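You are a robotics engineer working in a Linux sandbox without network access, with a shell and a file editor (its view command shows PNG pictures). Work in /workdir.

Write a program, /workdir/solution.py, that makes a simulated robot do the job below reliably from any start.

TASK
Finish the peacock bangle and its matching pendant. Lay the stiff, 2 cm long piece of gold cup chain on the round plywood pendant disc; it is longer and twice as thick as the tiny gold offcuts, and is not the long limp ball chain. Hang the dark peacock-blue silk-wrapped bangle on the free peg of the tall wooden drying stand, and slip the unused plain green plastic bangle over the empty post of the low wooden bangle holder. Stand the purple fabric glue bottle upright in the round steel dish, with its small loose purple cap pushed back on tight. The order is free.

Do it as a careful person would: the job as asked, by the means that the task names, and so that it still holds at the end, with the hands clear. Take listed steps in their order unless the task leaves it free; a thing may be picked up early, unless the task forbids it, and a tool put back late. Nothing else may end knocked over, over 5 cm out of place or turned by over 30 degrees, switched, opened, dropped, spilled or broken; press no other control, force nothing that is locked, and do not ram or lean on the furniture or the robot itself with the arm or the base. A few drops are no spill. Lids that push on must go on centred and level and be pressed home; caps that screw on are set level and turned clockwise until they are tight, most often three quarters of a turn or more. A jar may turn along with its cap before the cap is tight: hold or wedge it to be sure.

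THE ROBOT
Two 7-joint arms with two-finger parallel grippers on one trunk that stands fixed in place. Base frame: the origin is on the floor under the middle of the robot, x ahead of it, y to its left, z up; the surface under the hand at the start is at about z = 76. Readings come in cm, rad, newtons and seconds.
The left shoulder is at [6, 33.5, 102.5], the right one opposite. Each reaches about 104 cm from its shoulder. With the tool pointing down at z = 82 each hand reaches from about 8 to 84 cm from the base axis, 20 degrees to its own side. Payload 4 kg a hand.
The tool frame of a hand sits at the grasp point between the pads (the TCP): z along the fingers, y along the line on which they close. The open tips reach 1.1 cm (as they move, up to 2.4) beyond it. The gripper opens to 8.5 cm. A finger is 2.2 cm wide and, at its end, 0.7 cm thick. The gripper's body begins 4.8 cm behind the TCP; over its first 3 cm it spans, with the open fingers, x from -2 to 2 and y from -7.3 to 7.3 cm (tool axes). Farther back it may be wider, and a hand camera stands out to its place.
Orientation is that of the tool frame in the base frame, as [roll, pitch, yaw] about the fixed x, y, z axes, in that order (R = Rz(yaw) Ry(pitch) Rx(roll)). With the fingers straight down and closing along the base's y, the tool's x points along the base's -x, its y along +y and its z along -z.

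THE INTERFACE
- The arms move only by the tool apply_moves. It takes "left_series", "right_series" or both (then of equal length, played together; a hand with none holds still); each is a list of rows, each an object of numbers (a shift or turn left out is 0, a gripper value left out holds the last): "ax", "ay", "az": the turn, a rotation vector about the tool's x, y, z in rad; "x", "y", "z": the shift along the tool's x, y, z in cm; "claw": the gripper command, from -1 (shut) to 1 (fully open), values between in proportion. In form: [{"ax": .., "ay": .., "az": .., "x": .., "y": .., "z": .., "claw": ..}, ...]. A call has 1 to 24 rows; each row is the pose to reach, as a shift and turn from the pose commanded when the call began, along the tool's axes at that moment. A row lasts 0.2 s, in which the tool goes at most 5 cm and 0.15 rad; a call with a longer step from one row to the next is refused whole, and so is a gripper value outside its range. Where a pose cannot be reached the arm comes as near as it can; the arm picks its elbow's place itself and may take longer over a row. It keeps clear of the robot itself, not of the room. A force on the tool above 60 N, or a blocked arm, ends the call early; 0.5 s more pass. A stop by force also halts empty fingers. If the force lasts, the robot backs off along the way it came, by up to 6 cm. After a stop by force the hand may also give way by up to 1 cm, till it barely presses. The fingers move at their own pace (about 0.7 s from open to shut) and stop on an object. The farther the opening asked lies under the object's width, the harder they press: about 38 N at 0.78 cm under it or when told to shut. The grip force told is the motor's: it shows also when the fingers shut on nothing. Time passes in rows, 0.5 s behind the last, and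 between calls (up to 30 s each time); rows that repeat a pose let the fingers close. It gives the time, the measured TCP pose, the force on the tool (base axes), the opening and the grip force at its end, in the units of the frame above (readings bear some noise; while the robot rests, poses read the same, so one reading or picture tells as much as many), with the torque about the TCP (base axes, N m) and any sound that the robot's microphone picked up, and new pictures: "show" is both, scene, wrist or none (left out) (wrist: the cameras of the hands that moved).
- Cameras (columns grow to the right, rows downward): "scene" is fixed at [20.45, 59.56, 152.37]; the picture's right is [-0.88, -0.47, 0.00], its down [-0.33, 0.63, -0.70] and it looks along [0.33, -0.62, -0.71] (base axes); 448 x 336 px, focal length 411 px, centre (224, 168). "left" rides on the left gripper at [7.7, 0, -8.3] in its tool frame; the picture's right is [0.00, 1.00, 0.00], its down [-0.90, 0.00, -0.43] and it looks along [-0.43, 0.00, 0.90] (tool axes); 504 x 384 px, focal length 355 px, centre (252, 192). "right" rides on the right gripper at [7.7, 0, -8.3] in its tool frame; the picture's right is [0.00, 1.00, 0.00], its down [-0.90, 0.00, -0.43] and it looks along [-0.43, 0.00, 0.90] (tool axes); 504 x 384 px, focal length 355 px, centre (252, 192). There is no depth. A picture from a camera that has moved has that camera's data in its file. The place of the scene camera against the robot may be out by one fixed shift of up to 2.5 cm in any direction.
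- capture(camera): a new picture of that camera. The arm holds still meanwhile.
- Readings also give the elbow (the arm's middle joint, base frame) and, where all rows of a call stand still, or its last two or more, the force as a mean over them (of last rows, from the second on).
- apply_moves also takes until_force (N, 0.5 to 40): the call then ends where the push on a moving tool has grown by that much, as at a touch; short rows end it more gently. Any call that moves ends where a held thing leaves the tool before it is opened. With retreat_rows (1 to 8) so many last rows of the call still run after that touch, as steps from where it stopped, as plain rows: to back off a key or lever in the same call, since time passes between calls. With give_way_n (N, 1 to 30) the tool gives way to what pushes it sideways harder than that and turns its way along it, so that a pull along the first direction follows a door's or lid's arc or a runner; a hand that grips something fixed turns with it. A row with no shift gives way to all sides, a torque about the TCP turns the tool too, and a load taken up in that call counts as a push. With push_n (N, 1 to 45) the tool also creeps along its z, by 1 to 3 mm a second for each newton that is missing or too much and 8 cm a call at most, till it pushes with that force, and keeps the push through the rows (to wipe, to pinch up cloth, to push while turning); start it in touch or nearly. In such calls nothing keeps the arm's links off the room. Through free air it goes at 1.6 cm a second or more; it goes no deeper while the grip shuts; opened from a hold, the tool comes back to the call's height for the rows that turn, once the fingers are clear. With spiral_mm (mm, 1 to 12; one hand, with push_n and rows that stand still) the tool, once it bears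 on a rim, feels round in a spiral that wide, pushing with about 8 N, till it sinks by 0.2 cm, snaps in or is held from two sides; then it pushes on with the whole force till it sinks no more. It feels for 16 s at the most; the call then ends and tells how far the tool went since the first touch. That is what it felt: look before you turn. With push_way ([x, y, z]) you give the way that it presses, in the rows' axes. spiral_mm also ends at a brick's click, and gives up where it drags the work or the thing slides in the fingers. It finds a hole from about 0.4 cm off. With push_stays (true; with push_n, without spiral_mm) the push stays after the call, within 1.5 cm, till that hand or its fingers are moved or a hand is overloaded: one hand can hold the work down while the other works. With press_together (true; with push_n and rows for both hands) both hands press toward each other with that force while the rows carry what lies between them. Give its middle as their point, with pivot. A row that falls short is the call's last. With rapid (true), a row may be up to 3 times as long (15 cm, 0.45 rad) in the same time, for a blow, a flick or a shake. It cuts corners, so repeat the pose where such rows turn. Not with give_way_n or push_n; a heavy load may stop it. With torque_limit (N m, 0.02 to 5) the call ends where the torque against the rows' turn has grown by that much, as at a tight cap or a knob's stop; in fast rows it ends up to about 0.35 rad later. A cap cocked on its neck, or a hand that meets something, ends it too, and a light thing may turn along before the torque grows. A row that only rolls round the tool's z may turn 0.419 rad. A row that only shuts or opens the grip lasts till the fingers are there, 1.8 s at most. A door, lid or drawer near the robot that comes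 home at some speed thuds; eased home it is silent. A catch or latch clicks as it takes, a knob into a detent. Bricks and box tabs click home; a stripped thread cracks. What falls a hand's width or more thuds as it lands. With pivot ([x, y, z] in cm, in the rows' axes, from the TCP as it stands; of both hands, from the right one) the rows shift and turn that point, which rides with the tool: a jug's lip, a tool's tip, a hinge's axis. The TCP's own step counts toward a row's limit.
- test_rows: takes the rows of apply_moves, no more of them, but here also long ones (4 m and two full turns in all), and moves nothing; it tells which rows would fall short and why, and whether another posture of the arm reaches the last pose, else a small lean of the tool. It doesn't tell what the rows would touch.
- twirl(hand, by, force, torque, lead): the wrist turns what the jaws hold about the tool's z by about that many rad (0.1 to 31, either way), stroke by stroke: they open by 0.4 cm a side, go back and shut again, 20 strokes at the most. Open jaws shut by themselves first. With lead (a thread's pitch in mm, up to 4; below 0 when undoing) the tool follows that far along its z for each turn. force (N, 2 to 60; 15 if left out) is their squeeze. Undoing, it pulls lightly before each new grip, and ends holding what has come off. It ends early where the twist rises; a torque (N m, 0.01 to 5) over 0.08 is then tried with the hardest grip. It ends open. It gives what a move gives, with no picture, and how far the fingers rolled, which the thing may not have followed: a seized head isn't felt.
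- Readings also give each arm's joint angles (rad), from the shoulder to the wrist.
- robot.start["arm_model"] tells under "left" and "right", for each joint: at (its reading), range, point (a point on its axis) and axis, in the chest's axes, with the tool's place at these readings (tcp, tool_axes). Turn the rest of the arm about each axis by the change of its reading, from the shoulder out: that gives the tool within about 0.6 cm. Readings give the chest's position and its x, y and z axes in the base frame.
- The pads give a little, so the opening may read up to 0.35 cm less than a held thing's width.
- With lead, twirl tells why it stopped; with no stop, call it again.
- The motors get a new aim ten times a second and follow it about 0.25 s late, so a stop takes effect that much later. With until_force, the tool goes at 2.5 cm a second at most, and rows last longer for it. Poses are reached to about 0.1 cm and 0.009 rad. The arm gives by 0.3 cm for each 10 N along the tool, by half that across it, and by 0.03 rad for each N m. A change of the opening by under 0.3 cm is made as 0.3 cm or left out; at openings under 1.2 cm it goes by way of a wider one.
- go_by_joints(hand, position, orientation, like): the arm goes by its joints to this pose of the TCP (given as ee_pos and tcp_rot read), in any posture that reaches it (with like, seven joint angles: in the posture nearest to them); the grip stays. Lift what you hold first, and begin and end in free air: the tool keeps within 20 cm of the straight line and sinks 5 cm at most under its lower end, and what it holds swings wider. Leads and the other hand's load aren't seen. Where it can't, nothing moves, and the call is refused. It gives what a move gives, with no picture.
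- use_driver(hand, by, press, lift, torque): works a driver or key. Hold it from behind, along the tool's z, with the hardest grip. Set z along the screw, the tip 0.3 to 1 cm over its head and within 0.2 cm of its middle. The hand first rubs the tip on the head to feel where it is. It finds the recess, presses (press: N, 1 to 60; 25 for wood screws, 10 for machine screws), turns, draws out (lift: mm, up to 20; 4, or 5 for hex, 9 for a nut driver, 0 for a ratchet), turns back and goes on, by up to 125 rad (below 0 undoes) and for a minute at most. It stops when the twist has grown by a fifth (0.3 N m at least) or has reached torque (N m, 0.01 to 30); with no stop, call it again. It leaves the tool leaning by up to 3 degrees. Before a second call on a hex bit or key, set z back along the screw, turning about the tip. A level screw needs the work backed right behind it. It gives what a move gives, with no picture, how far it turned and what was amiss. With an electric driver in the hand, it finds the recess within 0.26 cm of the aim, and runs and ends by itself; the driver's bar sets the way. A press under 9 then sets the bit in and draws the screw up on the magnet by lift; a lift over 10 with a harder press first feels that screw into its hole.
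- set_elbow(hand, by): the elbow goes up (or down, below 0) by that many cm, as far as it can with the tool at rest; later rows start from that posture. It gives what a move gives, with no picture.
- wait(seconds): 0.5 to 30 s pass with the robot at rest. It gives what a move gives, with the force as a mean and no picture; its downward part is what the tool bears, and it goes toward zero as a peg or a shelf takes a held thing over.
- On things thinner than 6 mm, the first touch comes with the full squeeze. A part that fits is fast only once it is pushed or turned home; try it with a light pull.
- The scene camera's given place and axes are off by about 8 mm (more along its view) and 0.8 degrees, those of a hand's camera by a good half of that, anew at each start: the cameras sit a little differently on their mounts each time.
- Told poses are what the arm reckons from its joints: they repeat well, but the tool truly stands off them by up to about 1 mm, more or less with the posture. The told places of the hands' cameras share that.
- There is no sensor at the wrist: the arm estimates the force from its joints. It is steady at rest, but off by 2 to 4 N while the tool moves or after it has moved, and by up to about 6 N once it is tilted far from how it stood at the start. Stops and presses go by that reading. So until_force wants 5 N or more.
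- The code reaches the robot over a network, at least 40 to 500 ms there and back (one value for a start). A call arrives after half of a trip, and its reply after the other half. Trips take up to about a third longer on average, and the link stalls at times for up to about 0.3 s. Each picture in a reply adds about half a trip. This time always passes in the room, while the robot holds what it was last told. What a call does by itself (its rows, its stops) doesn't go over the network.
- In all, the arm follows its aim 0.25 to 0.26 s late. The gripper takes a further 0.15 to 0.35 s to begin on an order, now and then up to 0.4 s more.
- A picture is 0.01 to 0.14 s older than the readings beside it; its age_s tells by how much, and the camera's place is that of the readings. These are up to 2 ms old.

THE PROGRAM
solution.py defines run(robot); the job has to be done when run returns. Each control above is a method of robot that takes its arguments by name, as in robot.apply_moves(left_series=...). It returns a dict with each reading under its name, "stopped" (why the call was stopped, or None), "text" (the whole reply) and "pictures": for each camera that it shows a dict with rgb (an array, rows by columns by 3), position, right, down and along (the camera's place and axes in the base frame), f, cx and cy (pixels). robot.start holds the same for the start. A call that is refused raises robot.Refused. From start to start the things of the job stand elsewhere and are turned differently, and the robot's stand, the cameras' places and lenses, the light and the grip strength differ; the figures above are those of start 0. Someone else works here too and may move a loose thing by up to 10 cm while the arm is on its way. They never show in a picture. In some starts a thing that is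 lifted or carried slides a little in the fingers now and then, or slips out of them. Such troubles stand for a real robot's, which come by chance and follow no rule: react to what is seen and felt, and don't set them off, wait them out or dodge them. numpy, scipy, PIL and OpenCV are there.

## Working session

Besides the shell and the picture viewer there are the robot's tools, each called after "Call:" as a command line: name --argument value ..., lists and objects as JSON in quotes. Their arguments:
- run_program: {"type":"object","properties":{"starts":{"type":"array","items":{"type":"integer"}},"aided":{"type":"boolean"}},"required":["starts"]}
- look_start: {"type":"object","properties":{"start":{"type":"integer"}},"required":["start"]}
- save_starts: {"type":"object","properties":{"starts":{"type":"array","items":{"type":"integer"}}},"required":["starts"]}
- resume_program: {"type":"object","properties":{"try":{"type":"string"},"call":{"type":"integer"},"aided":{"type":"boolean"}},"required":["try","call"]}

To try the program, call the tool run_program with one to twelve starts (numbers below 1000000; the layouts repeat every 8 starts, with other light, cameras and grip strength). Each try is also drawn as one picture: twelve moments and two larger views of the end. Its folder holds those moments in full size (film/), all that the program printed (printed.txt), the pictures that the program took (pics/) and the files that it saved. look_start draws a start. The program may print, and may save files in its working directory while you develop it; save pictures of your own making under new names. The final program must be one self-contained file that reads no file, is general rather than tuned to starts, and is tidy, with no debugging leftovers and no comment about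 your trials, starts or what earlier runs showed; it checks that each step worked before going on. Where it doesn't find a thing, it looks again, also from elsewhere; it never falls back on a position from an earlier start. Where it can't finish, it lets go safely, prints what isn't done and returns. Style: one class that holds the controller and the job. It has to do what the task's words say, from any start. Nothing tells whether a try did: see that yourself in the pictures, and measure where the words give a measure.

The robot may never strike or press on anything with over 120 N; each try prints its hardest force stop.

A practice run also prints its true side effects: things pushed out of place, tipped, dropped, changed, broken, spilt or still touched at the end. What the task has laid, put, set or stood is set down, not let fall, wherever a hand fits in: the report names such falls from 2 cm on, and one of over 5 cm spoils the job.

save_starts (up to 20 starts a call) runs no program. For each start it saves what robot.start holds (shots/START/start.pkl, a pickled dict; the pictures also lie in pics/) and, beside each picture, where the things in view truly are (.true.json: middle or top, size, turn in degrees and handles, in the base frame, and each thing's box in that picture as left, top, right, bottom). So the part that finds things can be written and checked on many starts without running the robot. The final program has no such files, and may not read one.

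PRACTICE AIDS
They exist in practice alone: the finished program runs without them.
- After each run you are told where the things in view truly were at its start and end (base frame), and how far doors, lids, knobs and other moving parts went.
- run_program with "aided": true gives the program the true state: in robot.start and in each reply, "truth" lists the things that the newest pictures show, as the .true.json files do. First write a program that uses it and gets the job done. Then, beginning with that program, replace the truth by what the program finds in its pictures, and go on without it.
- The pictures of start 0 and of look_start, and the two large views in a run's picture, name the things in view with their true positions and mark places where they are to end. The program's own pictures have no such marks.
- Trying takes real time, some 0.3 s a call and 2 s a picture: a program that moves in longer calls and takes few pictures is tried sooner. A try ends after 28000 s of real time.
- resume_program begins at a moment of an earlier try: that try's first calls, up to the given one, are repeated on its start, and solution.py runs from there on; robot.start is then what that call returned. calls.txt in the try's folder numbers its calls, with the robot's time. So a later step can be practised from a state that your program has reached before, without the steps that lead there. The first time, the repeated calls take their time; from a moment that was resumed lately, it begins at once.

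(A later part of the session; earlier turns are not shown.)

```bash
cd /workdir && cat src/2_core.py src/3_vision.py
```

```text
class Setback(Exception):
    """A step did not work out and has to be planned anew."""


class BangleJob:
    """The controller and the job."""

    def __init__(self, robot):
        self.robot = robot
        self.state = dict(robot.start)
        self.random = np.random.default_rng(0)
        self.table, self.table_edge = TABLE_HEIGHT, WORK_AREA[0][0]
        self.mounts = {hand: np.eye(4) for hand in HANDS}    # corrections of the told cameras
        self.gains = {hand: np.ones(3) for hand in HANDS}
        self.arms = {hand: self.measure_arm(robot.start['arm_model'][hand]) for hand in HANDS}
        self.clutter = np.empty((0, 3))                      # points on all that is not the job's
        self.places = {}                                     # poses of the things that lie free
        self.plucked = []                                    # ways in which threads were pulled off
        self.snags = 0                                       # how often one came up with its bangle
        self.held = None                                     # name, hand and pose in the tool
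        self.last_seen = {}                                  # where things were before they went
        self.way_out = None                                  # hand and stations to back off along
        self.capped = False                                  # the cap has been heard to snap on
        self.calibrated = False
        self.spare_surveys = 0
        self.false_leads = []                                # names and places that led to nothing
        self.failed = []                                     # hands and poses that did not work

    # -------------------------------------------------------------------------------- readings

    def call(self, control, **arguments):
        reply = getattr(self.robot, control)(**arguments)
        self.state.update(reply)
        if self.held and self.held.name == 'cap' and 'snap' in reply['text']:
            self.capped = True
        return reply

    def tool(self, hand):
        axes = Rotation.from_euler('xyz', self.state[hand + '_tcp_rot']).as_matrix()
        return frame(axes, self.state[hand + '_ee_pos'])

    def opening(self, hand):
        return float(np.clip(self.state[hand + '_opening'], 0, FULL_OPENING))

    def is_laden(self, hand):
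        return self.held is not None and self.held.hand == hand

    def load(self, tool):
        """The corners of the held thing for a pose of the tool."""
        return carried(tool @ self.held.grip, THINGS[self.held.name].corners)

    def feels_held(self):
        hand = self.held.hand
        return self.opening(hand) > 0.2 and self.state[hand + '_grasp_force'] > 1

    def squash(self):
        """The share of its width that the held thing keeps between the pads."""
        rule = HANDLING[self.held.name]
        return self.opening(self.held.hand) / rule.width if rule.squeeze else 1

    def known(self):
        """The poses of all things whose place is known, the held one included."""
        if not self.held:
            return dict(self.places)
        return {**self.places, self.held.name: self.tool(self.held.hand) @ self.held.grip}

    def known_parts(self, but=None):
        return [carried(pose, corners) for name, pose in self.known().items() if name != but
                for _, corners in THINGS[name].parts]

    def measure_arm(self, model):
        """An arm's shoulder, the lengths of its links, and points on its upper arm when parked."""
        shoulder, elbow, wrist, tool = \
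            np.array(model['point'][1::2] + [model['tcp']]) + self.state['chest position']
        upper = np.linalg.norm(elbow - shoulder)
        return Record(shoulder=shoulder, upper=upper, fore=np.linalg.norm(wrist - elbow),
                      hand=np.linalg.norm(tool - wrist),
                      parked=skin([rod(LINK_RADIUS + 4, shoulder, shoulder + upper * UP)], 2.5))

    def arm_parts(self, hand, margin):
        """An arm as it stands, as short convex parts."""
        tool, arm = self.tool(hand), self.arms[hand]
        parts = list(carried(tool, hand_parts(self.opening(hand), margin)))
        joints = [tool[:3, 3] - arm.hand * tool[:3, 2], self.state[hand + '_elbow'],
                  arm.shoulder, arm.shoulder - 28 * UP]
        for start, end in zip(joints, joints[1:]):
            stations = np.linspace(start, end, 9)
            parts += [rod(LINK_RADIUS + 1 + margin, a, b) for a, b in zip(stations, stations[1:])]
        return parts

    # -------------------------------------------------------------------------------- pictures

    def as_view(self, hand, picture):
        """A picture with its camera's pose and the robot's own shape at that moment."""
        axes = np.column_stack([picture[key] for key in ('right', 'down', 'along')])
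        lens = np.array([[picture['f'], 0, picture['cx'] - 0.5],
                         [0, picture['f'], picture['cy'] - 0.5], [0, 0, 1]])
        return Record(hand=hand, rgb=picture['rgb'], lens=lens, cues=None, hidden=None,
                      told=frame(axes, picture['position']),
                      robot_parts=[part for h in HANDS for part in self.arm_parts(h, 0.15)])

    def capture(self, hand):
        return self.as_view(hand, self.call('capture', camera=hand)['pictures'][hand])

    def camera(self, view):
        return view.told @ self.mounts[view.hand]

    def projector(self, view):
        """The 3 x 4 matrix from the base frame to a picture's homogeneous pixels."""
        return view.lens @ np.linalg.inv(self.camera(view))[:3]

    def cover(self, view, parts):
        """The pixels that some convex parts cover."""
        canvas, projector = np.zeros(view.rgb.shape[:2], np.uint8), self.projector(view)
        for corners in parts:
            seen = carried(projector, corners)
            if seen[:, 2].min() > 1:
                paint(canvas, seen[:, :2] / seen[:, 2:], 1)
        return canvas > 0

    def cue(self, view, colour):
        if view.cues is None:
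            view.cues = colour_cues(view.rgb, self.gains[view.hand])
        return view.cues[colour]

    def telling(self, view, name):
        """The pixels that count for or against a thing's main colour."""
        shape = THINGS[name]
        main = self.cue(view, shape.colours[0])
        return np.all([self.cue(view, colour) <= main + 0.2 for colour in shape.vague], axis=0)

    def hidden(self, view, parts=()):
        """The pixels that the robot or some more parts cover."""
        if view.hidden is None:
            view.hidden = self.cover(view, view.robot_parts)
        return view.hidden | self.cover(view, parts)

    def calibrate(self, views):
        """Find how the hand cameras sit, and the table's height, from its grain in many views."""
        for hand in HANDS:
            self.gains[hand] = white_balance([view.rgb for view in views if view.hand == hand])
        sift, matcher = cv2.SIFT_create(1500, contrastThreshold=0.01), cv2.BFMatcher()
        features = []
        for view in views:
            table = cv2.blur(self.cue(view, 'thing'), (9, 9)) < 0.2
            grey = cv2.cvtColor(view.rgb, cv2.COLOR_RGB2GRAY)
            keys, codes = sift.detectAndCompute(grey, table.astype(np.uint8))
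            if len(keys) >= 10:
                pixels = np.array([[key.pt[0] - 0.25, key.pt[1] - 0.25, 1] for key in keys])
                features.append((view, pixels @ np.linalg.inv(view.lens).T, codes))

        def apply(errors):
            for hand, error in zip(HANDS, errors[:12].reshape(2, 6)):
                self.mounts[hand] = frame(turn(error[3:]), error[:3])
            self.table = TABLE_HEIGHT + errors[12]

        def on_table(view, rays):
            camera = self.camera(view)
            rays = rays @ camera[:3, :3].T
            return camera[:2, 3] + rays[:, :2] * (self.table - camera[2, 3]) / rays[:, 2:]

        pairs = []
        for (one, rays, codes), (two, other_rays, other_codes) in \
                itertools.combinations(features, 2):
            matches = np.array([(best.queryIdx, best.trainIdx) for best, second
                                in matcher.knnMatch(codes, other_codes, k=2)
                                if best.distance < 0.8 * second.distance], int).reshape(-1, 2)
            a, b = rays[matches[:, 0]], other_rays[matches[:, 1]]
            spots, other_spots = on_table(one, a), on_table(two, b)
            near = np.flatnonzero(np.linalg.norm(spots - other_spots, axis=1) < 4)
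            if len(near) >= 10:
                agree = cv2.estimateAffine2D(spots[near], other_spots[near],
                                             ransacReprojThreshold=0.2)[1]
                kept = self.random.permutation(near[agree.ravel() > 0])[:40]
                if len(kept) >= 10:
                    pairs.append((one, a[kept], two, b[kept]))

        def residuals(errors):
            apply(errors)
            expected = np.array(([0.5] * 3 + [0.01] * 3) * 2 + [0.04])
            return np.concatenate([(on_table(one, a) - on_table(two, b)).ravel()
                                   for one, a, two, b in pairs] + [0.1 * errors / expected])

        apply(least_squares(residuals, np.zeros(13), loss='soft_l1', f_scale=0.1).x)

    def from_above(self, view, image, height, cell):
        """A picture laid out on a level plane over the work area; rows run along y."""
        (x0, x1), (y0, y1) = WORK_AREA
        plane = np.array([[cell, 0, x0], [0, cell, y0], [0, 0, height], [0, 0, 1]])
        size = int((x1 - x0) / cell), int((y1 - y0) / cell)
        return cv2.warpPerspective(image.astype(np.float32), self.projector(view) @ plane, size,
                                   flags=cv2.INTER_LINEAR | cv2.WARP_INVERSE_MAP)

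    def fused(self, views, layers, height, cell):
        """The mean of (values, validity) layers on a level plane, and how many views see it."""
        total = sum(self.from_above(view, np.dstack([values * valid, valid]), height, cell)
                    for view, (values, valid) in zip(views, layers))
        return total[..., 0] / np.maximum(total[..., 1], 0.5), total[..., 1]

    def map_clutter(self, views):
        """Carve away all space through which the table is seen; what stays is in the way."""
        cell, heights = 0.5, self.table + np.arange(0.5, 20, 0.8)
        layers = [(self.cue(view, 'thing') > 0.5,
                   ~binary_dilation(self.hidden(view, self.known_parts()), iterations=4))
                  for view in views]
        share, count = np.stack([self.fused(views, layers, z, cell) for z in heights], axis=-1)
        solid = np.logical_and.accumulate((share > 0.8) & (count > 0.9), axis=2)
        bare = ((share[..., 0] < 0.3) & (count[..., 0] > 0.9)).sum(axis=0) * cell > 20
        self.table_edge = WORK_AREA[0][0] + bare.argmax() * cell
        solid[:, :bare.argmax() + 3] = False                 # the floor before that edge
        y, x, z = np.nonzero(solid & ~binary_erosion(solid))
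        self.clutter = np.column_stack([WORK_AREA[0][0] + x * cell, WORK_AREA[1][0] + y * cell,
                                        heights[z]])

    # -------------------------------------------------------------------------- fitting outlines

    def purple_ground(self, view):
        """The pixels in which the bottle's label, or its image in the dish, may show."""
        label, *neck = (carried(self.places['bottle'], part) for _, part in THINGS['bottle'].parts)
        parts = [label]
        if self.is_done('bottle'):
            parts.append(carried(self.places['dish'], THINGS['dish'].corners))
        ground = binary_dilation(self.cover(view, parts), iterations=5)
        return ground & ~binary_erosion(self.cover(view, neck), iterations=5)

    def patch(self, view, name, pose, margin):
        """A cut of a view round a thing: its colour cues, and where they can be believed."""
        shape, projector = THINGS[name], self.projector(view)
        seen = carried(projector, carried(pose, shape.corners))
        if seen[:, 2].min() < 2:
            return None
        pixels, per_cm = seen[:, :2] / seen[:, 2:], view.lens[0, 0] / seen[:, 2].mean()
        low, high = pixels.min(axis=0) - margin * per_cm, pixels.max(axis=0) + margin * per_cm
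        if (high < 0).any() or (low > view.rgb.shape[1::-1]).any():
            return None
        zoom = 140 / (high - low).max()
        cut = np.array([[zoom, 0, -zoom * low[0]], [0, zoom, -zoom * low[1]], [0, 0, 1]])
        size = tuple(int(length) for length in (high - low) * zoom + 1)
        eye = self.camera(view)[:3, 3]
        parts = CAPPED_BOTTLE if name == 'bottle' and self.capped else shape.parts
        others, layers = self.known_parts(but=name), []
        for colour in shape.colours + ['thing']:
            own = carried(pose, np.concatenate(
                [corners for cue, corners in parts if colour in (cue, 'thing')]))
            farthest, lowest = np.linalg.norm(own - eye, axis=1).max(), own[:, 2].min()
            before = [part for part in others if colour in ('wood', 'thing') or (
                part[:, 2].max() > lowest + 0.3
                and np.linalg.norm(part - eye, axis=1).min() < farthest)]
            cue, valid = self.cue(view, colour), ~self.hidden(view, before)
            if colour in ('purple', 'green'):                # the robot never has these colours
                valid |= (cue > 0.5) & ~self.cover(view, before)
            if colour == shape.colours[0]:
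                valid &= self.telling(view, name)
            if self.held and self.held.name == name == 'cap':
                valid &= ~self.purple_ground(view)
            layers.append(cv2.warpAffine(np.dstack([cue * valid, valid]), cut[:2], size))
        eye = carried(np.linalg.inv(pose), eye)
        parts = sorted(parts, reverse=True, key=lambda part: np.linalg.norm(
            eye - np.clip(eye, part[1].min(axis=0), part[1].max(axis=0))))
        ends = np.cumsum([len(corners) for _, corners in parts])
        patch = Record(projector=cut @ projector, per_cm=per_cm * zoom, detail=per_cm,
                       hits=np.array(layers)[:-1, ..., 0], valid=np.array(layers)[:-1, ..., 1],
                       clutter=layers[-1][..., 0],
                       corners=np.concatenate([corners for _, corners in parts]),
                       parts=[(shape.colours.index(colour) + 1, slice(end - len(corners), end))
                              for (colour, corners), end in zip(parts, ends)])
        labels = self.outline(patch, pose)
        patch.visible = self.inside(labels, patch.valid) / max((labels > 0).sum(), 1)
        return patch

    @staticmethod
    def outline(patch, pose):
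        """The thing drawn into a patch: 0 outside, else the number of the part's colour."""
        seen = carried(patch.projector @ pose, patch.corners)
        pixels = seen[:, :2] / np.maximum(seen[:, 2:], 1)
        labels = np.zeros(patch.valid.shape[1:], np.uint8)
        for label, corners in patch.parts:
            paint(labels, pixels[corners], label)
        return labels

    @staticmethod
    def inside(labels, layers):
        return sum(float(np.vdot(layer, (labels == i + 1).astype(np.float32)))
                   for i, layer in enumerate(layers))

    def fit(self, name, pose, views, spread, axes=np.eye(3)):
        """Move a thing's outline onto its colours in the best of the views.

        spread gives the errors to expect in three shifts along and three turns about the given
        axes; 0 holds one fixed. The match is the share of the outline that has the thing's
        colours, less the share of its surroundings that has them too.
        """
        spread = np.array(spread, float)
        if THINGS[name].round_when_upright:
            spread[3:] *= abs(pose[:3, 2] @ axes) < 0.99
        margin = 0.8 + 1.5 * spread[:3].max() + 0.3 * spread[3:].max() * THINGS[name].size
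        patches = [patch for patch in (self.patch(view, name, pose, margin) for view in views)
                   if patch and patch.visible > 0.08]
        patches = sorted(patches, key=lambda p: -p.visible ** 2 * p.detail)[:5]
        if not patches:
            return Record(pose=pose, match=0.0, visible=0.0, coloured=0.0, cluttered=0.0)
        free, middle = np.flatnonzero(spread), carried(pose, THINGS[name].middle)
        area = sum(self.inside(self.outline(p, pose), p.valid) / p.per_cm ** 2 for p in patches)

        def moved(steps):
            change = np.zeros(6)
            change[free] = steps * spread[free]
            rotation = turn(axes @ change[3:])
            return frame(rotation, middle - rotation @ middle + axes @ change[:3]) @ pose

        def misfit(steps, weights):
            trial = moved(steps)
            gain = sum(self.inside(self.outline(patch, trial), layers) / patch.per_cm ** 2
                       for patch, layers in zip(patches, weights))
            return 0.005 * steps @ steps - gain / area

        steps = np.zeros(len(free))
        for blur, stride in ((0.5 * spread[:3].max(), 0.7), (0.02, 0.2)) if len(free) else ():
            weights = [[cv2.GaussianBlur(layer, (0, 0), blur * patch.per_cm)
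                        for layer in 2 * patch.hits - patch.valid] for patch in patches]
            simplex = np.vstack([steps, steps + stride * np.eye(len(free))])
            steps = minimize(misfit, steps, (weights,), 'Nelder-Mead', options=dict(
                initial_simplex=simplex, xatol=0.03, fatol=1, maxfev=50 * len(free))).x
        pose, sums = moved(steps), np.zeros(8)
        for patch in patches:
            labels = self.outline(patch, pose)
            gap = cv2.distanceTransform((labels == 0).astype(np.uint8), cv2.DIST_L2, 3)
            rim = (gap > 0.25 * patch.per_cm) & (gap < 0.8 * patch.per_cm)
            sums += np.array([self.inside(labels, patch.hits), self.inside(labels, patch.valid),
                              patch.hits[0][rim].sum(), patch.valid[0][rim].sum(),
                              patch.clutter[rim].sum(), rim.sum(), patch.hits[0][labels == 1].sum(),
                              (labels > 0).sum()]) / patch.per_cm ** 2
        hits, valid, rim_hits, rim_valid, rim_clutter, rim_whole, main_hits, whole = sums
        match = hits / (valid + 1e-6) - THINGS[name].aloof * rim_hits / (rim_valid + 1e-6)
        return Record(pose=pose, match=match, cluttered=rim_clutter / (rim_whole + 1e-6),
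                      visible=valid / (whole + 1e-6), coloured=main_hits / (whole + 1e-6))

    def plainest_fit(self, name, pose, views, spreads, axes=np.eye(3)):
        """The best of some fits with ever more freedom; a freer one has to match clearly better."""
        fits = [self.fit(name, pose, views, spread, axes) for spread in spreads]
        return fits[np.argmax([fit.match - 0.1 * rank for rank, fit in enumerate(fits)])]

    def guesses(self, name, views):
        """Poses in which a thing's shape from above suits its main colour, the best first."""
        shape = THINGS[name]
        cell = min(0.4, shape.size / 16)
        alike = [carried(pose, corners) for other, pose in self.known().items()
                 for colour, corners in THINGS[other].parts if colour == shape.colours[0]]
        layers = [(self.cue(view, shape.colours[0]),
                   self.telling(view, name) & ~self.hidden(view, alike)) for view in views]
        reach = int((shape.size / 2 + 1.5) / cell)
        found = []
        for rest, lift in shape.rests:
            height = self.table + lift + shape.level * rest[2, 2]
            colour, count = self.fused(views, layers, height, cell)
            turns = 1 if shape.round_when_upright and rest is UPRIGHT else 24
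            poses, scores = [], []
            for yaw in np.arange(turns) * 2 * np.pi / turns:
                axes = turn(UP * yaw) @ rest
                pose = frame(axes, -(axes @ shape.middle) * [1, 1, 0])
                stamp = np.zeros((2 * reach + 1, 2 * reach + 1), np.uint8)
                for cue, corners in shape.parts:
                    if cue == shape.colours[0] and corners[:, 2].min() < shape.level:
                        paint(stamp, carried(pose, corners)[:, :2] / cell + reach, 1)
                gap = cv2.distanceTransform(1 - stamp, cv2.DIST_L2, 3) * cell
                rim = (gap > 0.2) & (gap < 0.5 + 2 * cell)
                kernel = (stamp / stamp.sum() - shape.aloof * rim / rim.sum()).astype(np.float32)
                scores.append(cv2.filter2D(colour, -1, kernel, borderType=cv2.BORDER_CONSTANT))
                poses.append(pose)
            best = np.max(scores, axis=0) * np.clip(0.4 + 0.3 * count, 0, 1)
            for _ in range(3):
                y, x = np.unravel_index(best.argmax(), best.shape)
                if best[y, x] < 0.15:
                    break
                index = np.argmax([score[y, x] for score in scores])
                place = [WORK_AREA[0][0] + x * cell, WORK_AREA[1][0] + y * cell, self.table + lift]
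                for i in {index, (index + turns // 2) % turns}:
                    found.append((best[y, x], shifted(poses[i], place)))
                cv2.circle(best, (int(x), int(y)), int(0.5 * shape.size / cell), 0, -1)
        found.sort(key=lambda guess: -guess[0])
        return [pose for score, pose in found if score > 0.5 * found[0][0]][:10]

    def search(self, name, views):
        """Find a thing anywhere in some views, and note where it is. True if it was found."""
        self.places.pop(name, None)
        views = [view for view in views if view.told[2, 2] < -0.55]
        fits = [self.fit(name, pose, views, RESTING) for pose in self.guesses(name, views)]
        if name in DESTINATIONS and name != 'chain':
            if fits:                                         # it may lean on something
                best = max(fits, key=lambda fit: fit.match)
                fits.append(self.fit(name, best.pose, views, LOOSE))
                fits[-1].match -= 0.1
            if DESTINATIONS[name] in self.places:            # or have fallen into its place
                goal = self.goal(name)
                pose = frame(turn(swing(UP, goal.axis)), goal.place)
                fits.append(self.plainest_fit(name, pose, views, (RESTING, LOOSE)))
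                fits[-1].match -= 0.05
        ranks = [fit.match * min(1, 2 * fit.visible, 8 * fit.coloured) - 0.5 * fit.cluttered
                 - self.unlikeliness(name, fit.pose) for fit in fits]
        if fits and max(ranks) > LEAST_MATCH:
            self.adopt(name, fits[np.argmax(ranks)].pose)
            self.clutter = self.clutter[from_thing(self.clutter, name, self.places[name]) > 0.5]
        return name in self.places

    def unlikeliness(self, name, pose):
        """What counts against a find: to be far from the last sight, out of reach or misleading."""
        middle = carried(pose, THINGS[name].middle)
        distance = np.linalg.norm((middle - self.last_seen.get(name, middle))[:2])
        return (0.2 * ramp(distance, 12, 24) + 0.3 * ramp(np.hypot(*middle[:2]), 92, 104)
                + 0.15 * self.times_misled(name, pose))

    def times_misled(self, name, pose):
        """How often a find at about this place has led to nothing."""
        shape = THINGS[name]
        return sum(other == name and from_thing(carried(pose, [shape.middle]), name, lead)[0] < 1
                   for other, lead in self.false_leads)

    def pale_streaks(self, view, circles, ground):
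        """How much paler than round about it is along (radius, height) circles of the green bangle.

        ground is the picture's channel that is strong in what the circles are seen against.
        """
        pose = self.known()['green']
        points = carried(pose, revolved(np.multiply(circles, [1, np.sign(pose[2, 2])]), BEARINGS))
        seen = carried(self.projector(view), points)
        pixels = (seen[:, 1::-1] / seen[:, 2:]).T.reshape(2, len(circles), -1)
        image = cv2.GaussianBlur(view.rgb, (0, 0), 0.6) + 10.0
        pale = map_coordinates(image[..., RED] / image[..., ground], pixels, order=1)
        hidden = map_coordinates(self.hidden(view), pixels, order=0, cval=1)
        return np.where(hidden, 0, pale - median_filter(pale, (1, 21), mode='wrap'))

    def thread_end(self, view):
        """The way from the green bangle's middle to the longest end of a thread on it, or None."""
        on_top = self.pale_streaks(view, np.linspace((3.15, 0.56), (3.35, 0.42), 3), BLUE)
        beside = self.pale_streaks(view, np.linspace((3.9, -0.15), (4.3, -0.55), 4), BLUE)
        across = np.median(maximum_filter1d(on_top, 5, mode='wrap'), axis=0)
        length = maximum_filter1d(beside, 13, mode='wrap').sum(axis=0)
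        crossed = across > max(0.1, 0.4 * across.max())
        ways = revolved([(1, 0)], BEARINGS) @ self.places['green'][:3, :3].T
        for tried in self.plucked[-1:]:
            length -= ways @ tried > 0.98
        return ways[crossed][(length + 0.1 * across)[crossed].argmax()] if crossed.any() else None

    def confirm(self, name, views, spreads=(RESTING,), least=0):
        """Whether a thing is still seen about where it was; if so its pose is refined."""
        fit = self.plainest_fit(name, self.places[name], views, spreads)
        if fit.match < max(least, LEAST_MATCH) or fit.visible < 0.1:
            return False
        self.adopt(name, fit.pose)
        return True

    def adopt(self, name, pose):
        self.places[name] = pose
        if name == 'bottle' and self.at_goal(name):          # the dish's floor is level
            x, y, _ = carried(pose, THINGS[name].middle)
            self.places[name] = frame(UPRIGHT, [x, y, self.goal(name).place[2]])
```

```bash
cd /workdir && cat src/4_plan.py src/5_move.py
```

```text
    # -------------------------------------------------------------------------------- planning

    def posture(self, hand, tool):
        """The arm for a tool pose with its elbow at the highest, and how near its limits it is."""
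        arm = self.arms[hand]
        wrist = tool[:3, 3] - arm.hand * tool[:3, 2]
        span = wrist - arm.shoulder
        stretch = np.linalg.norm(span)
        length = np.clip(stretch, 15, arm.upper + arm.fore - 0.01)
        lift = corner_angle(arm.upper, length, arm.fore)
        bend = np.pi - corner_angle(arm.upper, arm.fore, length)
        azimuth, pitch = np.arctan2(span[1], span[0]), np.arccos(span[2] / stretch) - lift
        upper_arm = turn(UP * azimuth) @ turn(LEFT * pitch)
        rest = (upper_arm @ turn(LEFT * bend)).T @ tool[:3, :3] * [-1, -1, 1]
        fifth = wrapped(2 * np.arctan2(rest[1, 2], rest[0, 2])) / 2
        sixth = np.arctan2(rest[0, 2] * np.cos(fifth) + rest[1, 2] * np.sin(fifth), rest[2, 2])
        twist = np.arctan2(rest[1, 0] - rest[0, 1], rest[0, 0] + rest[1, 1])
        seventh = wrapped(twist - fifth)
        nearness = ramp(np.array([stretch, stretch, abs(sixth), max(abs(twist), abs(seventh))]),
                        np.array([68, 31, 1.7, 2.4]), np.array([72.9, 26, 1.98, 2.9]))
        strain = 2 * nearness @ nearness + 0.06 * twist ** 2 + 0.3 * abs(np.sin(fifth) * sixth)
        side = SIDE[hand]                                    # the right arm is a mirror image
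        return Record(joints=[-side * azimuth, pitch, 0, bend, side * fifth, sixth, side * seventh],
                      twist=twist, azimuth=azimuth, span=span, stretch=stretch, wrist=wrist,
                      elbow=arm.shoulder + arm.upper * upper_arm[:, 2],
                      strain=strain if nearness.max() < 1 else np.inf)

    def obstacles(self, but=None, arm=None):
        """Points on all that lies on the table, and on an arm if one is named."""
        clouds = [carried(pose, THINGS[name].points)
                  for name, pose in self.places.items() if name != but]
        if arm:
            clouds.append(skin(self.arm_parts(arm, 2), 2.5))
            if self.is_laden(arm):
                clouds.append(carried(self.known()[self.held.name], THINGS[self.held.name].points))
        return np.concatenate([self.clutter] + clouds)

    def crowding(self, hand, tool, boxes, points, extra=0.0, laden=False):
        """The cost of how near hand, arm and load come to obstacles; TOUCH or more if they hit."""
        room = boxes.room + extra
        local = (points - tool[:3, 3]) @ tool[:3, :3]
        bulk = boxes.half + (boxes.radius + room)[:, None]
        local = local[((local > (boxes.middle - bulk).min(axis=0))
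                       & (local < (boxes.middle + bulk).max(axis=0))).all(axis=1)]
        beyond = np.maximum(abs(local[:, None] - boxes.middle) - boxes.half, 0)
        gaps = np.sqrt((beyond ** 2).sum(axis=2).min(axis=0, initial=1e4))
        heights = tool[2, 3] + boxes.middle @ tool[2, :3] - boxes.half @ abs(tool[2, :3])
        finger_tips = boxes.room < 1                         # these may go down to the table
        gaps = np.minimum(gaps, np.where(finger_tips, 100, heights - self.table)) - boxes.radius
        posture = self.posture(hand, tool)
        high = points[points[:, 2] > min(posture.wrist[2], posture.elbow[2]) - 10]
        links = [from_segment(high, posture.elbow, end).min(initial=100) - LINK_RADIUS
                 for end in (posture.wrist, self.arms[hand].shoulder)]
        load = from_thing(points, self.held.name, tool @ self.held.grip) if laden else []
        gaps = np.append(gaps, links + [np.min(load, initial=100)])
        room = np.append(boxes.room, [3, 3, 0.9])
        short = np.clip(1 - gaps / (room + extra), 0, 1)
        return 2 * short @ short + np.where(room < 1, TOUCH / 5, TOUCH) @ (gaps < 0.05)

    def cheapest(self, hand, options, trouble):
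        """The best of some (cost, tool pose) options, counting strain and a further trouble."""
        best = Record(cost=TOUCH, tool=None)
        rated = [(cost + self.posture(hand, tool).strain, tool) for cost, tool in options]
        for cost, tool in sorted(rated, key=itemgetter(0)):
            if cost >= best.cost:
                break
            cost += trouble(tool)
            if cost < best.cost:
                best = Record(cost=cost, tool=tool)
        return best

    def grasps(self, name, angle, flipped):
        """Tool poses all round a thing's axis that put the pads on it."""
        pose, rule = self.places[name], HANDLING[name]
        axes = pose[:3, :3]
        if name in BANGLES and axes[2, 2] < 0:
            axes = axes * [1, -1, -1]
        if name != 'chain':
            axes = axes @ turn(UP * np.arctan2(axes[2, 1], axes[2, 0] + 1e-9))
        underside = carried(pose, THINGS[name].corners)[:, 2].min()
        for spin in np.arange(24) * np.pi / 12:
            tool = axes @ leaning(spin, angle * DEGREE, flipped)
            askew = abs(np.sin(spin)) if name == 'chain' else 0     # the grip turns it into line
            if tool[2, 2] > -0.1 or abs(tool[2, 1]) > 0.27 or askew > 0.6:
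                continue
            corner = carried(pose, rule.contact * UP) - rule.sink * UP
            corner[2] = max(corner[2], underside + rule.floor + abs(tool[2, 1]) * rule.opening / 2)
            to_tip = PAD_HALF_WIDTH * np.clip(1.5 * tool[2, 0], -1, 1) * tool[:, 0]
            place = corner + to_tip - tip_reach(rule.width) * tool[:, 2]
            place[2] += PAD_HALF_WIDTH * abs(tool[2, 0]) - to_tip[2]
            cost = 10 * askew ** 2 + 10 * abs(tool[2, 1])
            if name == 'green':                              # the fingers keep off plucked threads
                cost += sum(3 * ramp(abs(tool[:, 1] @ out), 0.4, 0.9) for out in self.plucked)
            yield cost, frame(tool, place)

    def grip_of(self, name, tool):
        """A thing's pose in a tool that closes on it: drawn between the pads and square to them."""
        pose = np.linalg.inv(tool) @ self.places[name]
        axis = pose[:3, 2] * [1, 0, 1] / np.hypot(pose[0, 2], pose[2, 2])
        if name in BANGLES and axis[2] > 0:
            axis = -axis
        return frame(np.column_stack([np.cross(LEFT, axis), LEFT, axis]), pose[:3, 3] * [1, 0, 1])

    def goal(self, name):
        """Where a thing is to end, its axis there, its way in and the stations on that way."""
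        pose, run_up = self.places[DESTINATIONS[name]], HANDLING[name].run_up
        if name == 'peacock':
            hanging = PEG_TIP + 4 * AHEAD - (BANGLE_BORE - PEG_RADIUS - 0.2) * UP
            return Record(place=carried(pose, hanging), axis=-pose[:3, 0], way=pose[:3, 0],
                          stations=[2 * UP - run_up * pose[:3, 0], 2 * UP])
        place = {'bottle': DISH_FLOOR * UP, 'cap': CAP_SEAT * UP, 'green': POST_FOOT + 0.6 * UP,
                 'chain': DISC_TOP * UP}[name]
        return Record(place=carried(pose, place), axis=pose[:3, 2], way=-pose[:3, 2],
                      stations=[run_up * pose[:3, 2], pose[:3, 2]])

    def free_spots(self, name, upright=False):
        """Goals on the bare table that both hands reach; what lies there points towards them."""
        points = self.obstacles(but=name)[:, :2]
        spots = block(np.arange(48, 72, 2), np.arange(-14, 15, 2), [self.table])
        room = np.array([np.linalg.norm(points - spot[:2], axis=1).min() for spot in spots])
        room = np.minimum(room, 0.6 * (spots[:, 0] - self.table_edge))
        spot = spots[np.argmax(np.minimum(room, 10) - 0.1 * np.hypot(*(spots[:, :2] - [58, 0]).T))]
        rest, lift = (UPRIGHT, 0) if upright else THINGS[name].rests[0]
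        headings = (0,) if rest is UPRIGHT else (180, 110, -110)
        return [Record(place=spot + lift * UP - axis * [1, 1, 0] * THINGS[name].middle[2],
                       axis=axis, way=-UP, stations=[CARRY_HEIGHT * UP, UP])
                for axis in (turn(UP * heading * DEGREE) @ rest[:, 2] for heading in headings)]

    def settled(self, name):
        """The pose to which a thing sinks and rights itself when it is let go at its goal."""
        goal, pose = self.goal(name), self.places[name]
        axis = goal.axis * np.sign(goal.axis @ pose[:3, 2])
        return frame(turn(swing(pose[:3, 2], axis)) @ pose[:3, :3], [*pose[:2, 3], goal.place[2]])

    def at_goal(self, name):
        known = self.known()
        if name not in known or DESTINATIONS[name] not in known:
            return False
        goal, pose = self.goal(name), known[name]
        offset, alike = pose[:3, 3] - goal.place, pose[:3, 2] @ goal.axis
        errors = (np.linalg.norm(np.cross(offset, goal.way)), -offset @ goal.way, offset @ goal.way,
                  np.arccos(np.clip(abs(alike) if name in BANGLES else alike, -1, 1)) / DEGREE)
        return all(np.less(errors, HANDLING[name].limits))

    def best_placing(self, name, hand, grip, goal, points, like=None):
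        """The tool pose that puts a held thing at a goal, turned about its axis as suits best.

        The fingers close level, except on a bangle that is hung: it rides on the lower pad, and
        the hand keeps to the side of the stand that it comes from.
        """
        boxes, options = hand_boxes(HANDLING[name].opening), []
        points = np.concatenate([points, self.arms[OTHER[hand]].parked])
        hung, back = abs(goal.way[2]) < 0.5, self.known()[name][:3, 3] - goal.place
        for nod, spin in itertools.product(HANDLING[name].nods, np.arange(24) * np.pi / 12):
            axes = turn(swing(UP, goal.axis)) @ turn(UP * spin) @ turn(LEFT * nod * DEGREE)
            tool = frame(axes, goal.place) @ np.linalg.inv(grip)
            awkward = (np.hypot(*tool[:2, 1]) + ramp(tool[:3, 2] @ back, 0, 30) if hung
                       else abs(tool[2, 1]))
            change = 0 if like is None else 2 * min(apart(like, tool)[1], 0.6)
            options.append((abs(nod) / 40 + 4 * awkward + change, tool))

        def trouble(tool):
            stations = [shifted(tool, by) for by in goal.stations] + [drawn_back(tool, STAND_OFF)]
            return (self.crowding(hand, tool, boxes, points)
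                    + max(self.crowding(hand, pose, boxes, points)
                          + self.posture(hand, pose).strain / 2 for pose in stations))

        return self.cheapest(hand, options, trouble)

    def plan(self, name, goal):
        """The hand and the grasp with which a thing is best taken to a goal, or None."""
        rule, plans = HANDLING[name], []
        everything, others = self.obstacles(), self.obstacles(but=name)
        wide, shut = hand_boxes(rule.opening), hand_boxes(rule.width)
        for hand, (rank, angle), flipped in itertools.product(
                HANDS, enumerate(rule.angles), (False, True)):
            def trouble(tool):
                hover = drawn_back(tool, STAND_OFF)
                return (max(self.crowding(hand, tool, wide, everything),
                            self.crowding(hand, tool, shut, others),
                            self.crowding(hand, drawn_back(tool, 3), wide, everything),
                            self.crowding(hand, hover, wide, everything))
                        + self.posture(hand, hover).strain / 2)

            doubts = [(cost + self.doubt(hand, tool), tool)
                      for cost, tool in self.grasps(name, angle, flipped)]
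            grasp = self.cheapest(hand, doubts, trouble)
            if grasp.tool is not None:
                grip = self.grip_of(name, grasp.tool)
                placing = self.best_placing(name, hand, grip, goal, others)
                plans.append(Record(hand=hand, grasp=grasp.tool,
                                    cost=grasp.cost + placing.cost + 0.3 * rank ** 1.5))
        best = min(plans, key=lambda plan: plan.cost, default=None)
        return best if best and best.cost < TOUCH else None

    def pinch(self, hand, out):
        """The most upright tool pose with the finger tips on the table beside the green bangle."""
        middle = self.places['green'][:3, 3]
        upright = [leaning(np.arctan2(-out[1], -out[0]), 0, flipped) for flipped in (False, True)]
        lean = np.cross(middle - self.arms[hand].shoulder, UP)
        points, boxes, options = self.obstacles(but='green'), hand_boxes(PINCH_OPENING), []
        for axes, tilt in itertools.product(upright, np.arange(0, 25, 2)):
            axes = turn(tilt * DEGREE * lean / np.linalg.norm(lean)) @ axes
            tips = middle + (3.55 + PAD_HALF_WIDTH) * out
            tips[2] = self.table + abs(axes[2, :2]) @ [PAD_HALF_WIDTH, PINCH_OPENING / 2]
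            options.append((tilt / 3, frame(axes, tips - tip_reach(0) * axes[:, 2])))
        return self.cheapest(hand, options, lambda tool: self.crowding(hand, tool, boxes, points))

    def doubt(self, hand, tool):
        """A cost for a pose much like one that has failed."""
        return 2 * sum(other == hand and np.less(apart(failed, tool), (10, 0.4)).all()
                       for other, failed in self.failed)

    def vantage(self, hand, target, distance, wishes):
        """A tool pose whose camera has a clear sight of a point, near one of some directions."""
        points, boxes, options = self.obstacles(arm=OTHER[hand]), hand_boxes(FULL_OPENING), []
        for heading, slope, farther, flipped in itertools.product(
                np.arange(24) * np.pi / 12, (20, 35, 50, 70, 90), (1, 1.3, 1.7), (False, True)):
            sight = leaning(heading, (90 - slope) * DEGREE)[:, 2]
            axes = leaning(heading, (90 - slope + (-20 if flipped else 20)) * DEGREE, flipped)
            eye = target - distance * farther * sight
            options.append((6 * (1 - max(np.dot(wishes, sight))) + 2 * farther + 0.3 * flipped,
                            frame(axes, eye - axes @ CAMERA_PLACE)))
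        beside = points[np.linalg.norm(points - target, axis=1) > 7]

        def trouble(tool):
            gap = from_segment(beside, carried(tool, CAMERA_PLACE), target).min(initial=100)
            return (self.crowding(hand, tool, boxes, points, 2) + 4 * ramp(gap, 3, 1)
                    + self.doubt(hand, tool))

        return self.cheapest(hand, options, trouble).tool

    # ---------------------------------------------------------------------------------- moving

    def series(self, hand, poses):
        """Poses as a hand's rows from where it is; a turn goes on smoothly past half a circle."""
        from_tool, rows, last = np.linalg.inv(self.tool(hand)), [], np.zeros(3)
        for step in from_tool @ np.array(poses):
            vector = turn_vector(step[:3, :3])
            if np.linalg.norm(vector - last) > np.pi:
                vector *= 1 - 2 * np.pi / np.linalg.norm(vector)
            last = vector
            rows.append(dict(zip(('x', 'y', 'z', 'ax', 'ay', 'az'),
                                 map(float, [*step[:3, 3], *vector]))))
        return {hand + '_series': rows}

    def follow(self, hand, stations, stride=3.5, **options):
        """Move straight from station to station. Returns why it stopped, or None."""
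        poses = along([self.tool(hand)] + stations, stride)
        for first in range(0, len(poses), 21):
            batch = poses[first:first + 21]
            if first and not options:
                self.raise_elbow(hand)
            lead = between(self.tool(hand), batch[0], 4.5)
            if len(lead) > 2:
                raise Setback('the arm did not follow')
            batch = lead + batch[1:] + batch[-1:] * (2 if first + 21 >= len(poses) else 0)
            reply = self.call('apply_moves', **self.series(hand, batch), **options)
            if self.is_laden(hand) and not self.feels_held():
                raise Setback('it slipped out of the fingers')
            if reply['stopped']:
                return reply['stopped']
        return None

    def move(self, hand, stations, **options):
        """Move where nothing is to be touched, and make sure of arriving."""
        stopped = self.follow(hand, stations, **options)
        if stopped:
            raise Setback(f'the {hand} hand was stopped: {stopped}')
        distance, angle = apart(self.tool(hand), stations[-1])
        if distance > 1 or angle > 0.08:
            raise Setback(f'the {hand} hand fell short')

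    def feel(self, hand, tool, force=5, stride=0.3):
        """Go towards a pose until something is touched. Returns how far short of it that was."""
        self.follow(hand, [tool], stride, until_force=force)
        return apart(self.tool(hand), tool)[0]

    def set_opening(self, hand, opening):
        self.call('apply_moves', **{hand + '_series': [{'claw': 2 * opening / FULL_OPENING - 1}]})

    def within_reach(self, hand, tool, most=71.5):
        posture = self.posture(hand, tool)
        scale = np.clip(posture.stretch, 26, most) / posture.stretch
        return shifted(tool, (scale - 1) * posture.span)

    def crossing(self, hand, goal, level):
        """Poses at one height from over the tool to over a goal, rolling as the wrist allows."""
        ends = self.tool(hand), goal
        here, there = (self.posture(hand, pose) for pose in ends)
        swings = np.array([swing(-UP, pose[:3, 2]) for pose in ends])
        spins = [np.arctan2(*(turn(-vector) @ pose[:3, 0])[1::-1])
                 for vector, pose in zip(swings, ends)]
        joints = self.state[hand + '_joint angles']
        roll = there.azimuth - here.azimuth - there.twist + SIDE[hand] * (joints[4] + joints[6])
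        roll += wrapped(spins[1] - spins[0] - roll)
        shift, lean = goal[:3, 3] - ends[0][:3, 3], swings[1] - swings[0]
        count = int(max(np.hypot(*shift[:2]) / 3, (abs(roll) + np.linalg.norm(lean)) / 0.115)) + 2
        most = max(71.5, here.stretch, there.stretch)
        return [self.within_reach(hand, frame(
            turn(swings[0] + share * lean) @ leaning(spins[0] + share * roll, 0),
            [*(ends[0][:2, 3] + share * shift[:2]), level]), most)
            for share in np.linspace(0, 1, count)]

    def lowered(self, hand, across, bends, boxes, points):
        """A crossing bent sideways, and taken down until the load just clears what lies there."""
        side = np.cross(UP, across[-1][:3, 3] - across[0][:3, 3])
        poses = []
        for phase, high in zip(np.linspace(0, np.pi, len(across)), across):
            pose = shifted(high, side * (np.sin([phase, 2 * phase]) @ bends))
            pose[2, 3] += self.table + CARRY_HEIGHT - self.load(pose)[:, 2].min()
            for rise in (0.5, 0.5, 1, 1, 1.5, 1.5, 2, 2, 2, 2, 3, 3):
                if self.crowding(hand, pose, boxes, points, 1.2, laden=True) < 0.2:
                    break
                pose[2, 3] = min(pose[2, 3] + rise, high[2, 3])
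            poses.append(pose)
        for pose, level in zip(poses, maximum_filter1d([pose[2, 3] for pose in poses], 3)):
            pose[2, 3] = level
        return poses

    def risk(self, hand, route, goal, boxes, points):
        """The cost of a route: how near it comes to things, and how far its load could fall."""
        start, laden, across = self.tool(hand), self.is_laden(hand), route[:1] + along(route)
        upright = between(start, route[0])[1:] + between(route[-1], goal)[:-1]
        extra = 1.2 if laden else 2                          # a load is moved more slowly
        cost = max(self.crowding(hand, pose, boxes, points, extra, laden) for pose in across)
        cost += TOUCH * any(self.crowding(hand, pose, boxes, points, 0, laden) >= TOUCH
                            for pose in upright)
        cost += 3 * any(np.isinf(self.posture(hand, pose).strain) for pose in across)
        if laden:
            corners = np.array([self.load(pose) for pose in along([start, *route, goal], 1)])
            middles, fall = corners.mean(axis=1), corners[1:, :, 2].min(axis=1) - self.table
            harm = 0.1 + ramp(fall, 3.5, 5) + 3 * ramp(middles[1:, 0] - self.table_edge, 3, 0)
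            cost += 0.04 * harm @ np.linalg.norm(np.diff(middles, axis=0), axis=1)
        return cost

    def routes(self, hand, goal):
        """Free routes from over the tool to over a goal, the best first.

        An empty hand crosses at one height. A load is kept just over the table wherever it can be.
        """
        points, boxes = self.obstacles(arm=OTHER[hand]), hand_boxes(self.opening(hand))

        def rated(route, more=0.0):
            return more + self.risk(hand, route, goal, boxes, points), route

        level = []
        for rise in range(0, 31, 3):
            height = max(self.tool(hand)[2, 3], goal[2, 3]) + rise
            level.append(rated(self.crossing(hand, goal, height), 0.02 * rise))
            if level[-1][0] < 0.1:
                break
        routes = [min(level, key=itemgetter(0))]
        if self.is_laden(hand):
            routes += [rated(self.lowered(hand, routes[0][1], bends, boxes, points))
                       for bends in itertools.product(np.arange(-3, 4) * 0.12, (0, -0.1, 0.1))]
        return [route for cost, route in sorted(routes, key=itemgetter(0)) if cost < TOUCH]

    def back_out(self, hand):
        """Take a hand sideways from under whatever keeps it from rising. Returns whether it did."""
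        start, laden = self.tool(hand), self.is_laden(hand)
        points, boxes = self.obstacles(arm=OTHER[hand]), hand_boxes(self.opening(hand))
        options = [(0, start)] + [
            (0.1 * distance, shifted(start, distance * turn(UP * heading)[:, 0]))
            for distance in (3, 6, 9, 13) for heading in np.arange(12) * np.pi / 6]

        def trouble(tool):
            costs = [self.crowding(hand, pose, boxes, points, 1.2, laden)
                     for pose in along([start, tool, shifted(tool, 20 * UP)], 1.5)]
            over_edge = laden * ramp(tool[0, 3] - self.table_edge, 5, 0)
            return max(costs) + np.mean(costs) + 3 * over_edge

        tool = self.cheapest(hand, options, trouble).tool
        if tool is None or tool is start:
            return False
        self.move(hand, [tool], stride=1.5)
        return True

    def can_follow(self, hand, poses):
        samples = [poses[i] for i in sorted({*np.linspace(0, len(poses) - 1, 24).astype(int)})]
        return 'fall short' not in self.call('test_rows', **self.series(hand, samples))['text']

    def travel(self, hand, goal):
        """Take the tool to a pose by a free route, or high up by the joints if the arm cannot."""
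        self.raise_elbow(hand)
        routes = self.routes(hand, goal)
        if not routes and self.back_out(hand):
            routes = self.routes(hand, goal)
        if not routes:
            raise Setback(f'the {hand} hand has no free way')
        route = next((route for route in routes if self.can_follow(hand, route + [goal])), None)
        if route and self.is_laden(hand) and self.held.name == 'bottle':
            self.carry_bottle(hand, route)
        elif route:
            self.move(hand, route, stride=2 if self.is_laden(hand) else 3.5)
        else:
            level = max(self.table + 36, *(route[0][2, 3] for route in routes))
            first, *_, last = self.crossing(hand, goal, level)
            self.follow(hand, [first])
            self.go_by_joints(hand, last)
        self.raise_elbow(hand)
        if apart(self.tool(hand), goal)[0] > 0.3:
            self.move(hand, [goal])

    def carry_bottle(self, hand, route):
        """Follow a route in short legs, as the bottle would sweep the table if it slid unseen."""
        poses = along([self.tool(hand)] + route, 2)
        for first in range(0, len(poses), 3):
            self.check_for_slide()
            self.raise_elbow(hand)
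            self.move(hand, poses[first:first + 3], stride=2.5)
        self.check_for_slide()

    def check_for_slide(self):
        """Make sure that the load still shows where it should; if not, see where it is now."""
        def match():
            return self.fit(name, self.known()[name], [self.capture(self.held.hand)], FIXED).match

        name = self.held.name
        if match() < self.held.match - 0.2:
            self.watch(UP)
            self.measure_grip(self.eyes(name))
            self.held.match = match()
            raise Setback('it has slid in the fingers')

    def go_by_joints(self, hand, tool):
        """Go to a pose through free air, and end in the posture that the plans assume."""
        self.call('go_by_joints', hand=hand, position=tool[:3, 3].tolist(),
                  orientation=Rotation.from_matrix(tool[:3, :3]).as_euler('xyz').tolist(),
                  like=[float(angle) for angle in self.posture(hand, tool).joints])

    def is_wound(self, hand):
        """Whether shoulder or wrist have swung far from the posture that the plans assume."""
        assumed = self.posture(hand, self.tool(hand)).joints
        return abs(np.subtract(self.state[hand + '_joint angles'], assumed)[:5]).max() > 1.2

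    def raise_elbow(self, hand):
        """Bring an elbow that has sagged back to where the plans assume it."""
        sag = self.posture(hand, self.tool(hand)).elbow[2] - self.state[hand + '_elbow'][2]
        if sag > 3:
            self.call('set_elbow', hand=hand, by=float(min(sag, 40)))

    def park(self, hand):
        """Take a hand out to its side, high above the table, and unwind its arm there."""
        pose = frame(leaning(SIDE[hand] * 30 * DEGREE, 20 * DEGREE),
                     [50, SIDE[hand] * 60, self.table + 36])
        if apart(self.tool(hand), pose)[0] > 2:
            gap = self.tool(OTHER[hand])[:3, 3] - self.tool(hand)[:3, 3]
            if gap[2] > 0 and np.linalg.norm(gap) < 40 and not self.is_laden(OTHER[hand]):
                self.park(OTHER[hand])                       # it hovers over this one
            self.travel(hand, pose)
        if self.is_wound(hand):
            with contextlib.suppress(self.robot.Refused):
                self.go_by_joints(hand, pose)
```

```bash
cd /workdir && cat tools/lg.sh; V=1 W=150 tools/lg.sh 069_start87 2>/dev/null | awk 'NR>0' | grep -n -i -E "peacock|slip|survey|search" | head -80
```

```text
#!/bin/bash
# lg.sh RUN [from [to]] : condensed log ; V=1 shows moves too
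f=$(ls -d /workdir/runs/$1*/ | head -1)log.txt
awk -v a=${2:-0} -v b=${3:-99999} -v V=${V:-0} '$1>=a && $1<=b && (V==1 || $3!="." || /STOP|heard|short/)' $f | sed 's/np.float64//; s/<run_path>.//; s/stopped in row \([0-9]*\) ([a-z]* hand): the force on the tool changed by as much as was asked.*/r\1 touch/; s/  */ /g; s/\[ /[/g; s/ \]/]/g' | cut -c1-${W:-170}
1: 0 0 == survey 
41: 71 139 FIT peacock [70.07 14.24 76.68] ax [0. 0. 1.] d [0. 0. 0.] 0deg m0.83 v1.00 c0.06
99:124 261 FIT peacock [70.14 14.26 76.68] ax [0. 0. 1.] d [0.06 0.03 0.] 0deg m0.83 v0.90 c0.05
260:268 612 PLAN peacock ('left', (0.9))
261:268 612 == pick peacock
267:276 637 FIT peacock [70.07 14.18 76.68] ax [0. 0. 1.] d [-0.07 -0.08 0.] 0deg m0.83 v1.00 c0.06
270:279 643 FIT peacock [70.07 14.21 76.68] ax [0. 0. 1.] d [-0. 0.03 0.] 0deg m0.73 v0.70 c0.04
275:282 650 == put peacock
279:286 681 SETBACK peacock bangle it slipped out of the fingers
299:307 744 FIT peacock [41.72 -12.95 77.58] ax [-0.01 0.27 0.96] d [0. 0. 0.] 0deg m0.85 v0.63 c0.01
300:307 744 PLAN peacock ('left', (1.1))
301:307 744 == pick peacock
307:315 770 FIT peacock [41.75 -13.23 77.58] ax [-0.02 0.27 0.96] d [0.04 -0.29 0.] 1deg m0.78 v0.30 c0.04
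310:318 776 FIT peacock [41.74 -13.16 77.58] ax [-0.04 0.27 0.96] d [-0.01 0.07 0.] 1deg m0.83 v0.26 c0.04
315:321 783 == put peacock
323:332 823 FIT peacock slid [37.16 -30.88 91.94] ax [-1. 0. 0.] d [0.4 -0.08 -0.] 0deg m0.66 v0.55 c0.33
324:332 823 FIT peacock turned [37.36 -30.88 91.88] ax [-1. 0.08 -0.] d [0.28 -0.03 0.15] 5deg m0.70 v0.52 c0.34
327:333 827 == bring_in peacock
331:337 834 FIT peacock slid [44.47 -30.7 90.71] ax [-0.99 -0.13 0.] d [0.1 -0.01 0.01] 0deg m0.63 v0.39 c0.22
332:337 834 FIT peacock turned [44.58 -30.67 90.71] ax [-1. -0.08 0.] d [0.02 -0.01 0.09] 3deg m0.66 v0.38 c0.23
336:342 842 FIT peacock [44.77 -30.73 89.88] ax [-1. -0.08 -0.] d [0.31 -0.03 0.] 5deg m0.56 v0.65 c0.38
368:371 908 == inspect peacock
378:382 942 FIT peacock [44.93 -30.54 89.88] ax [-1. -0.07 -0.] d [0.16 0.19 0.] 1deg m0.71 v0.71 c0.03
```

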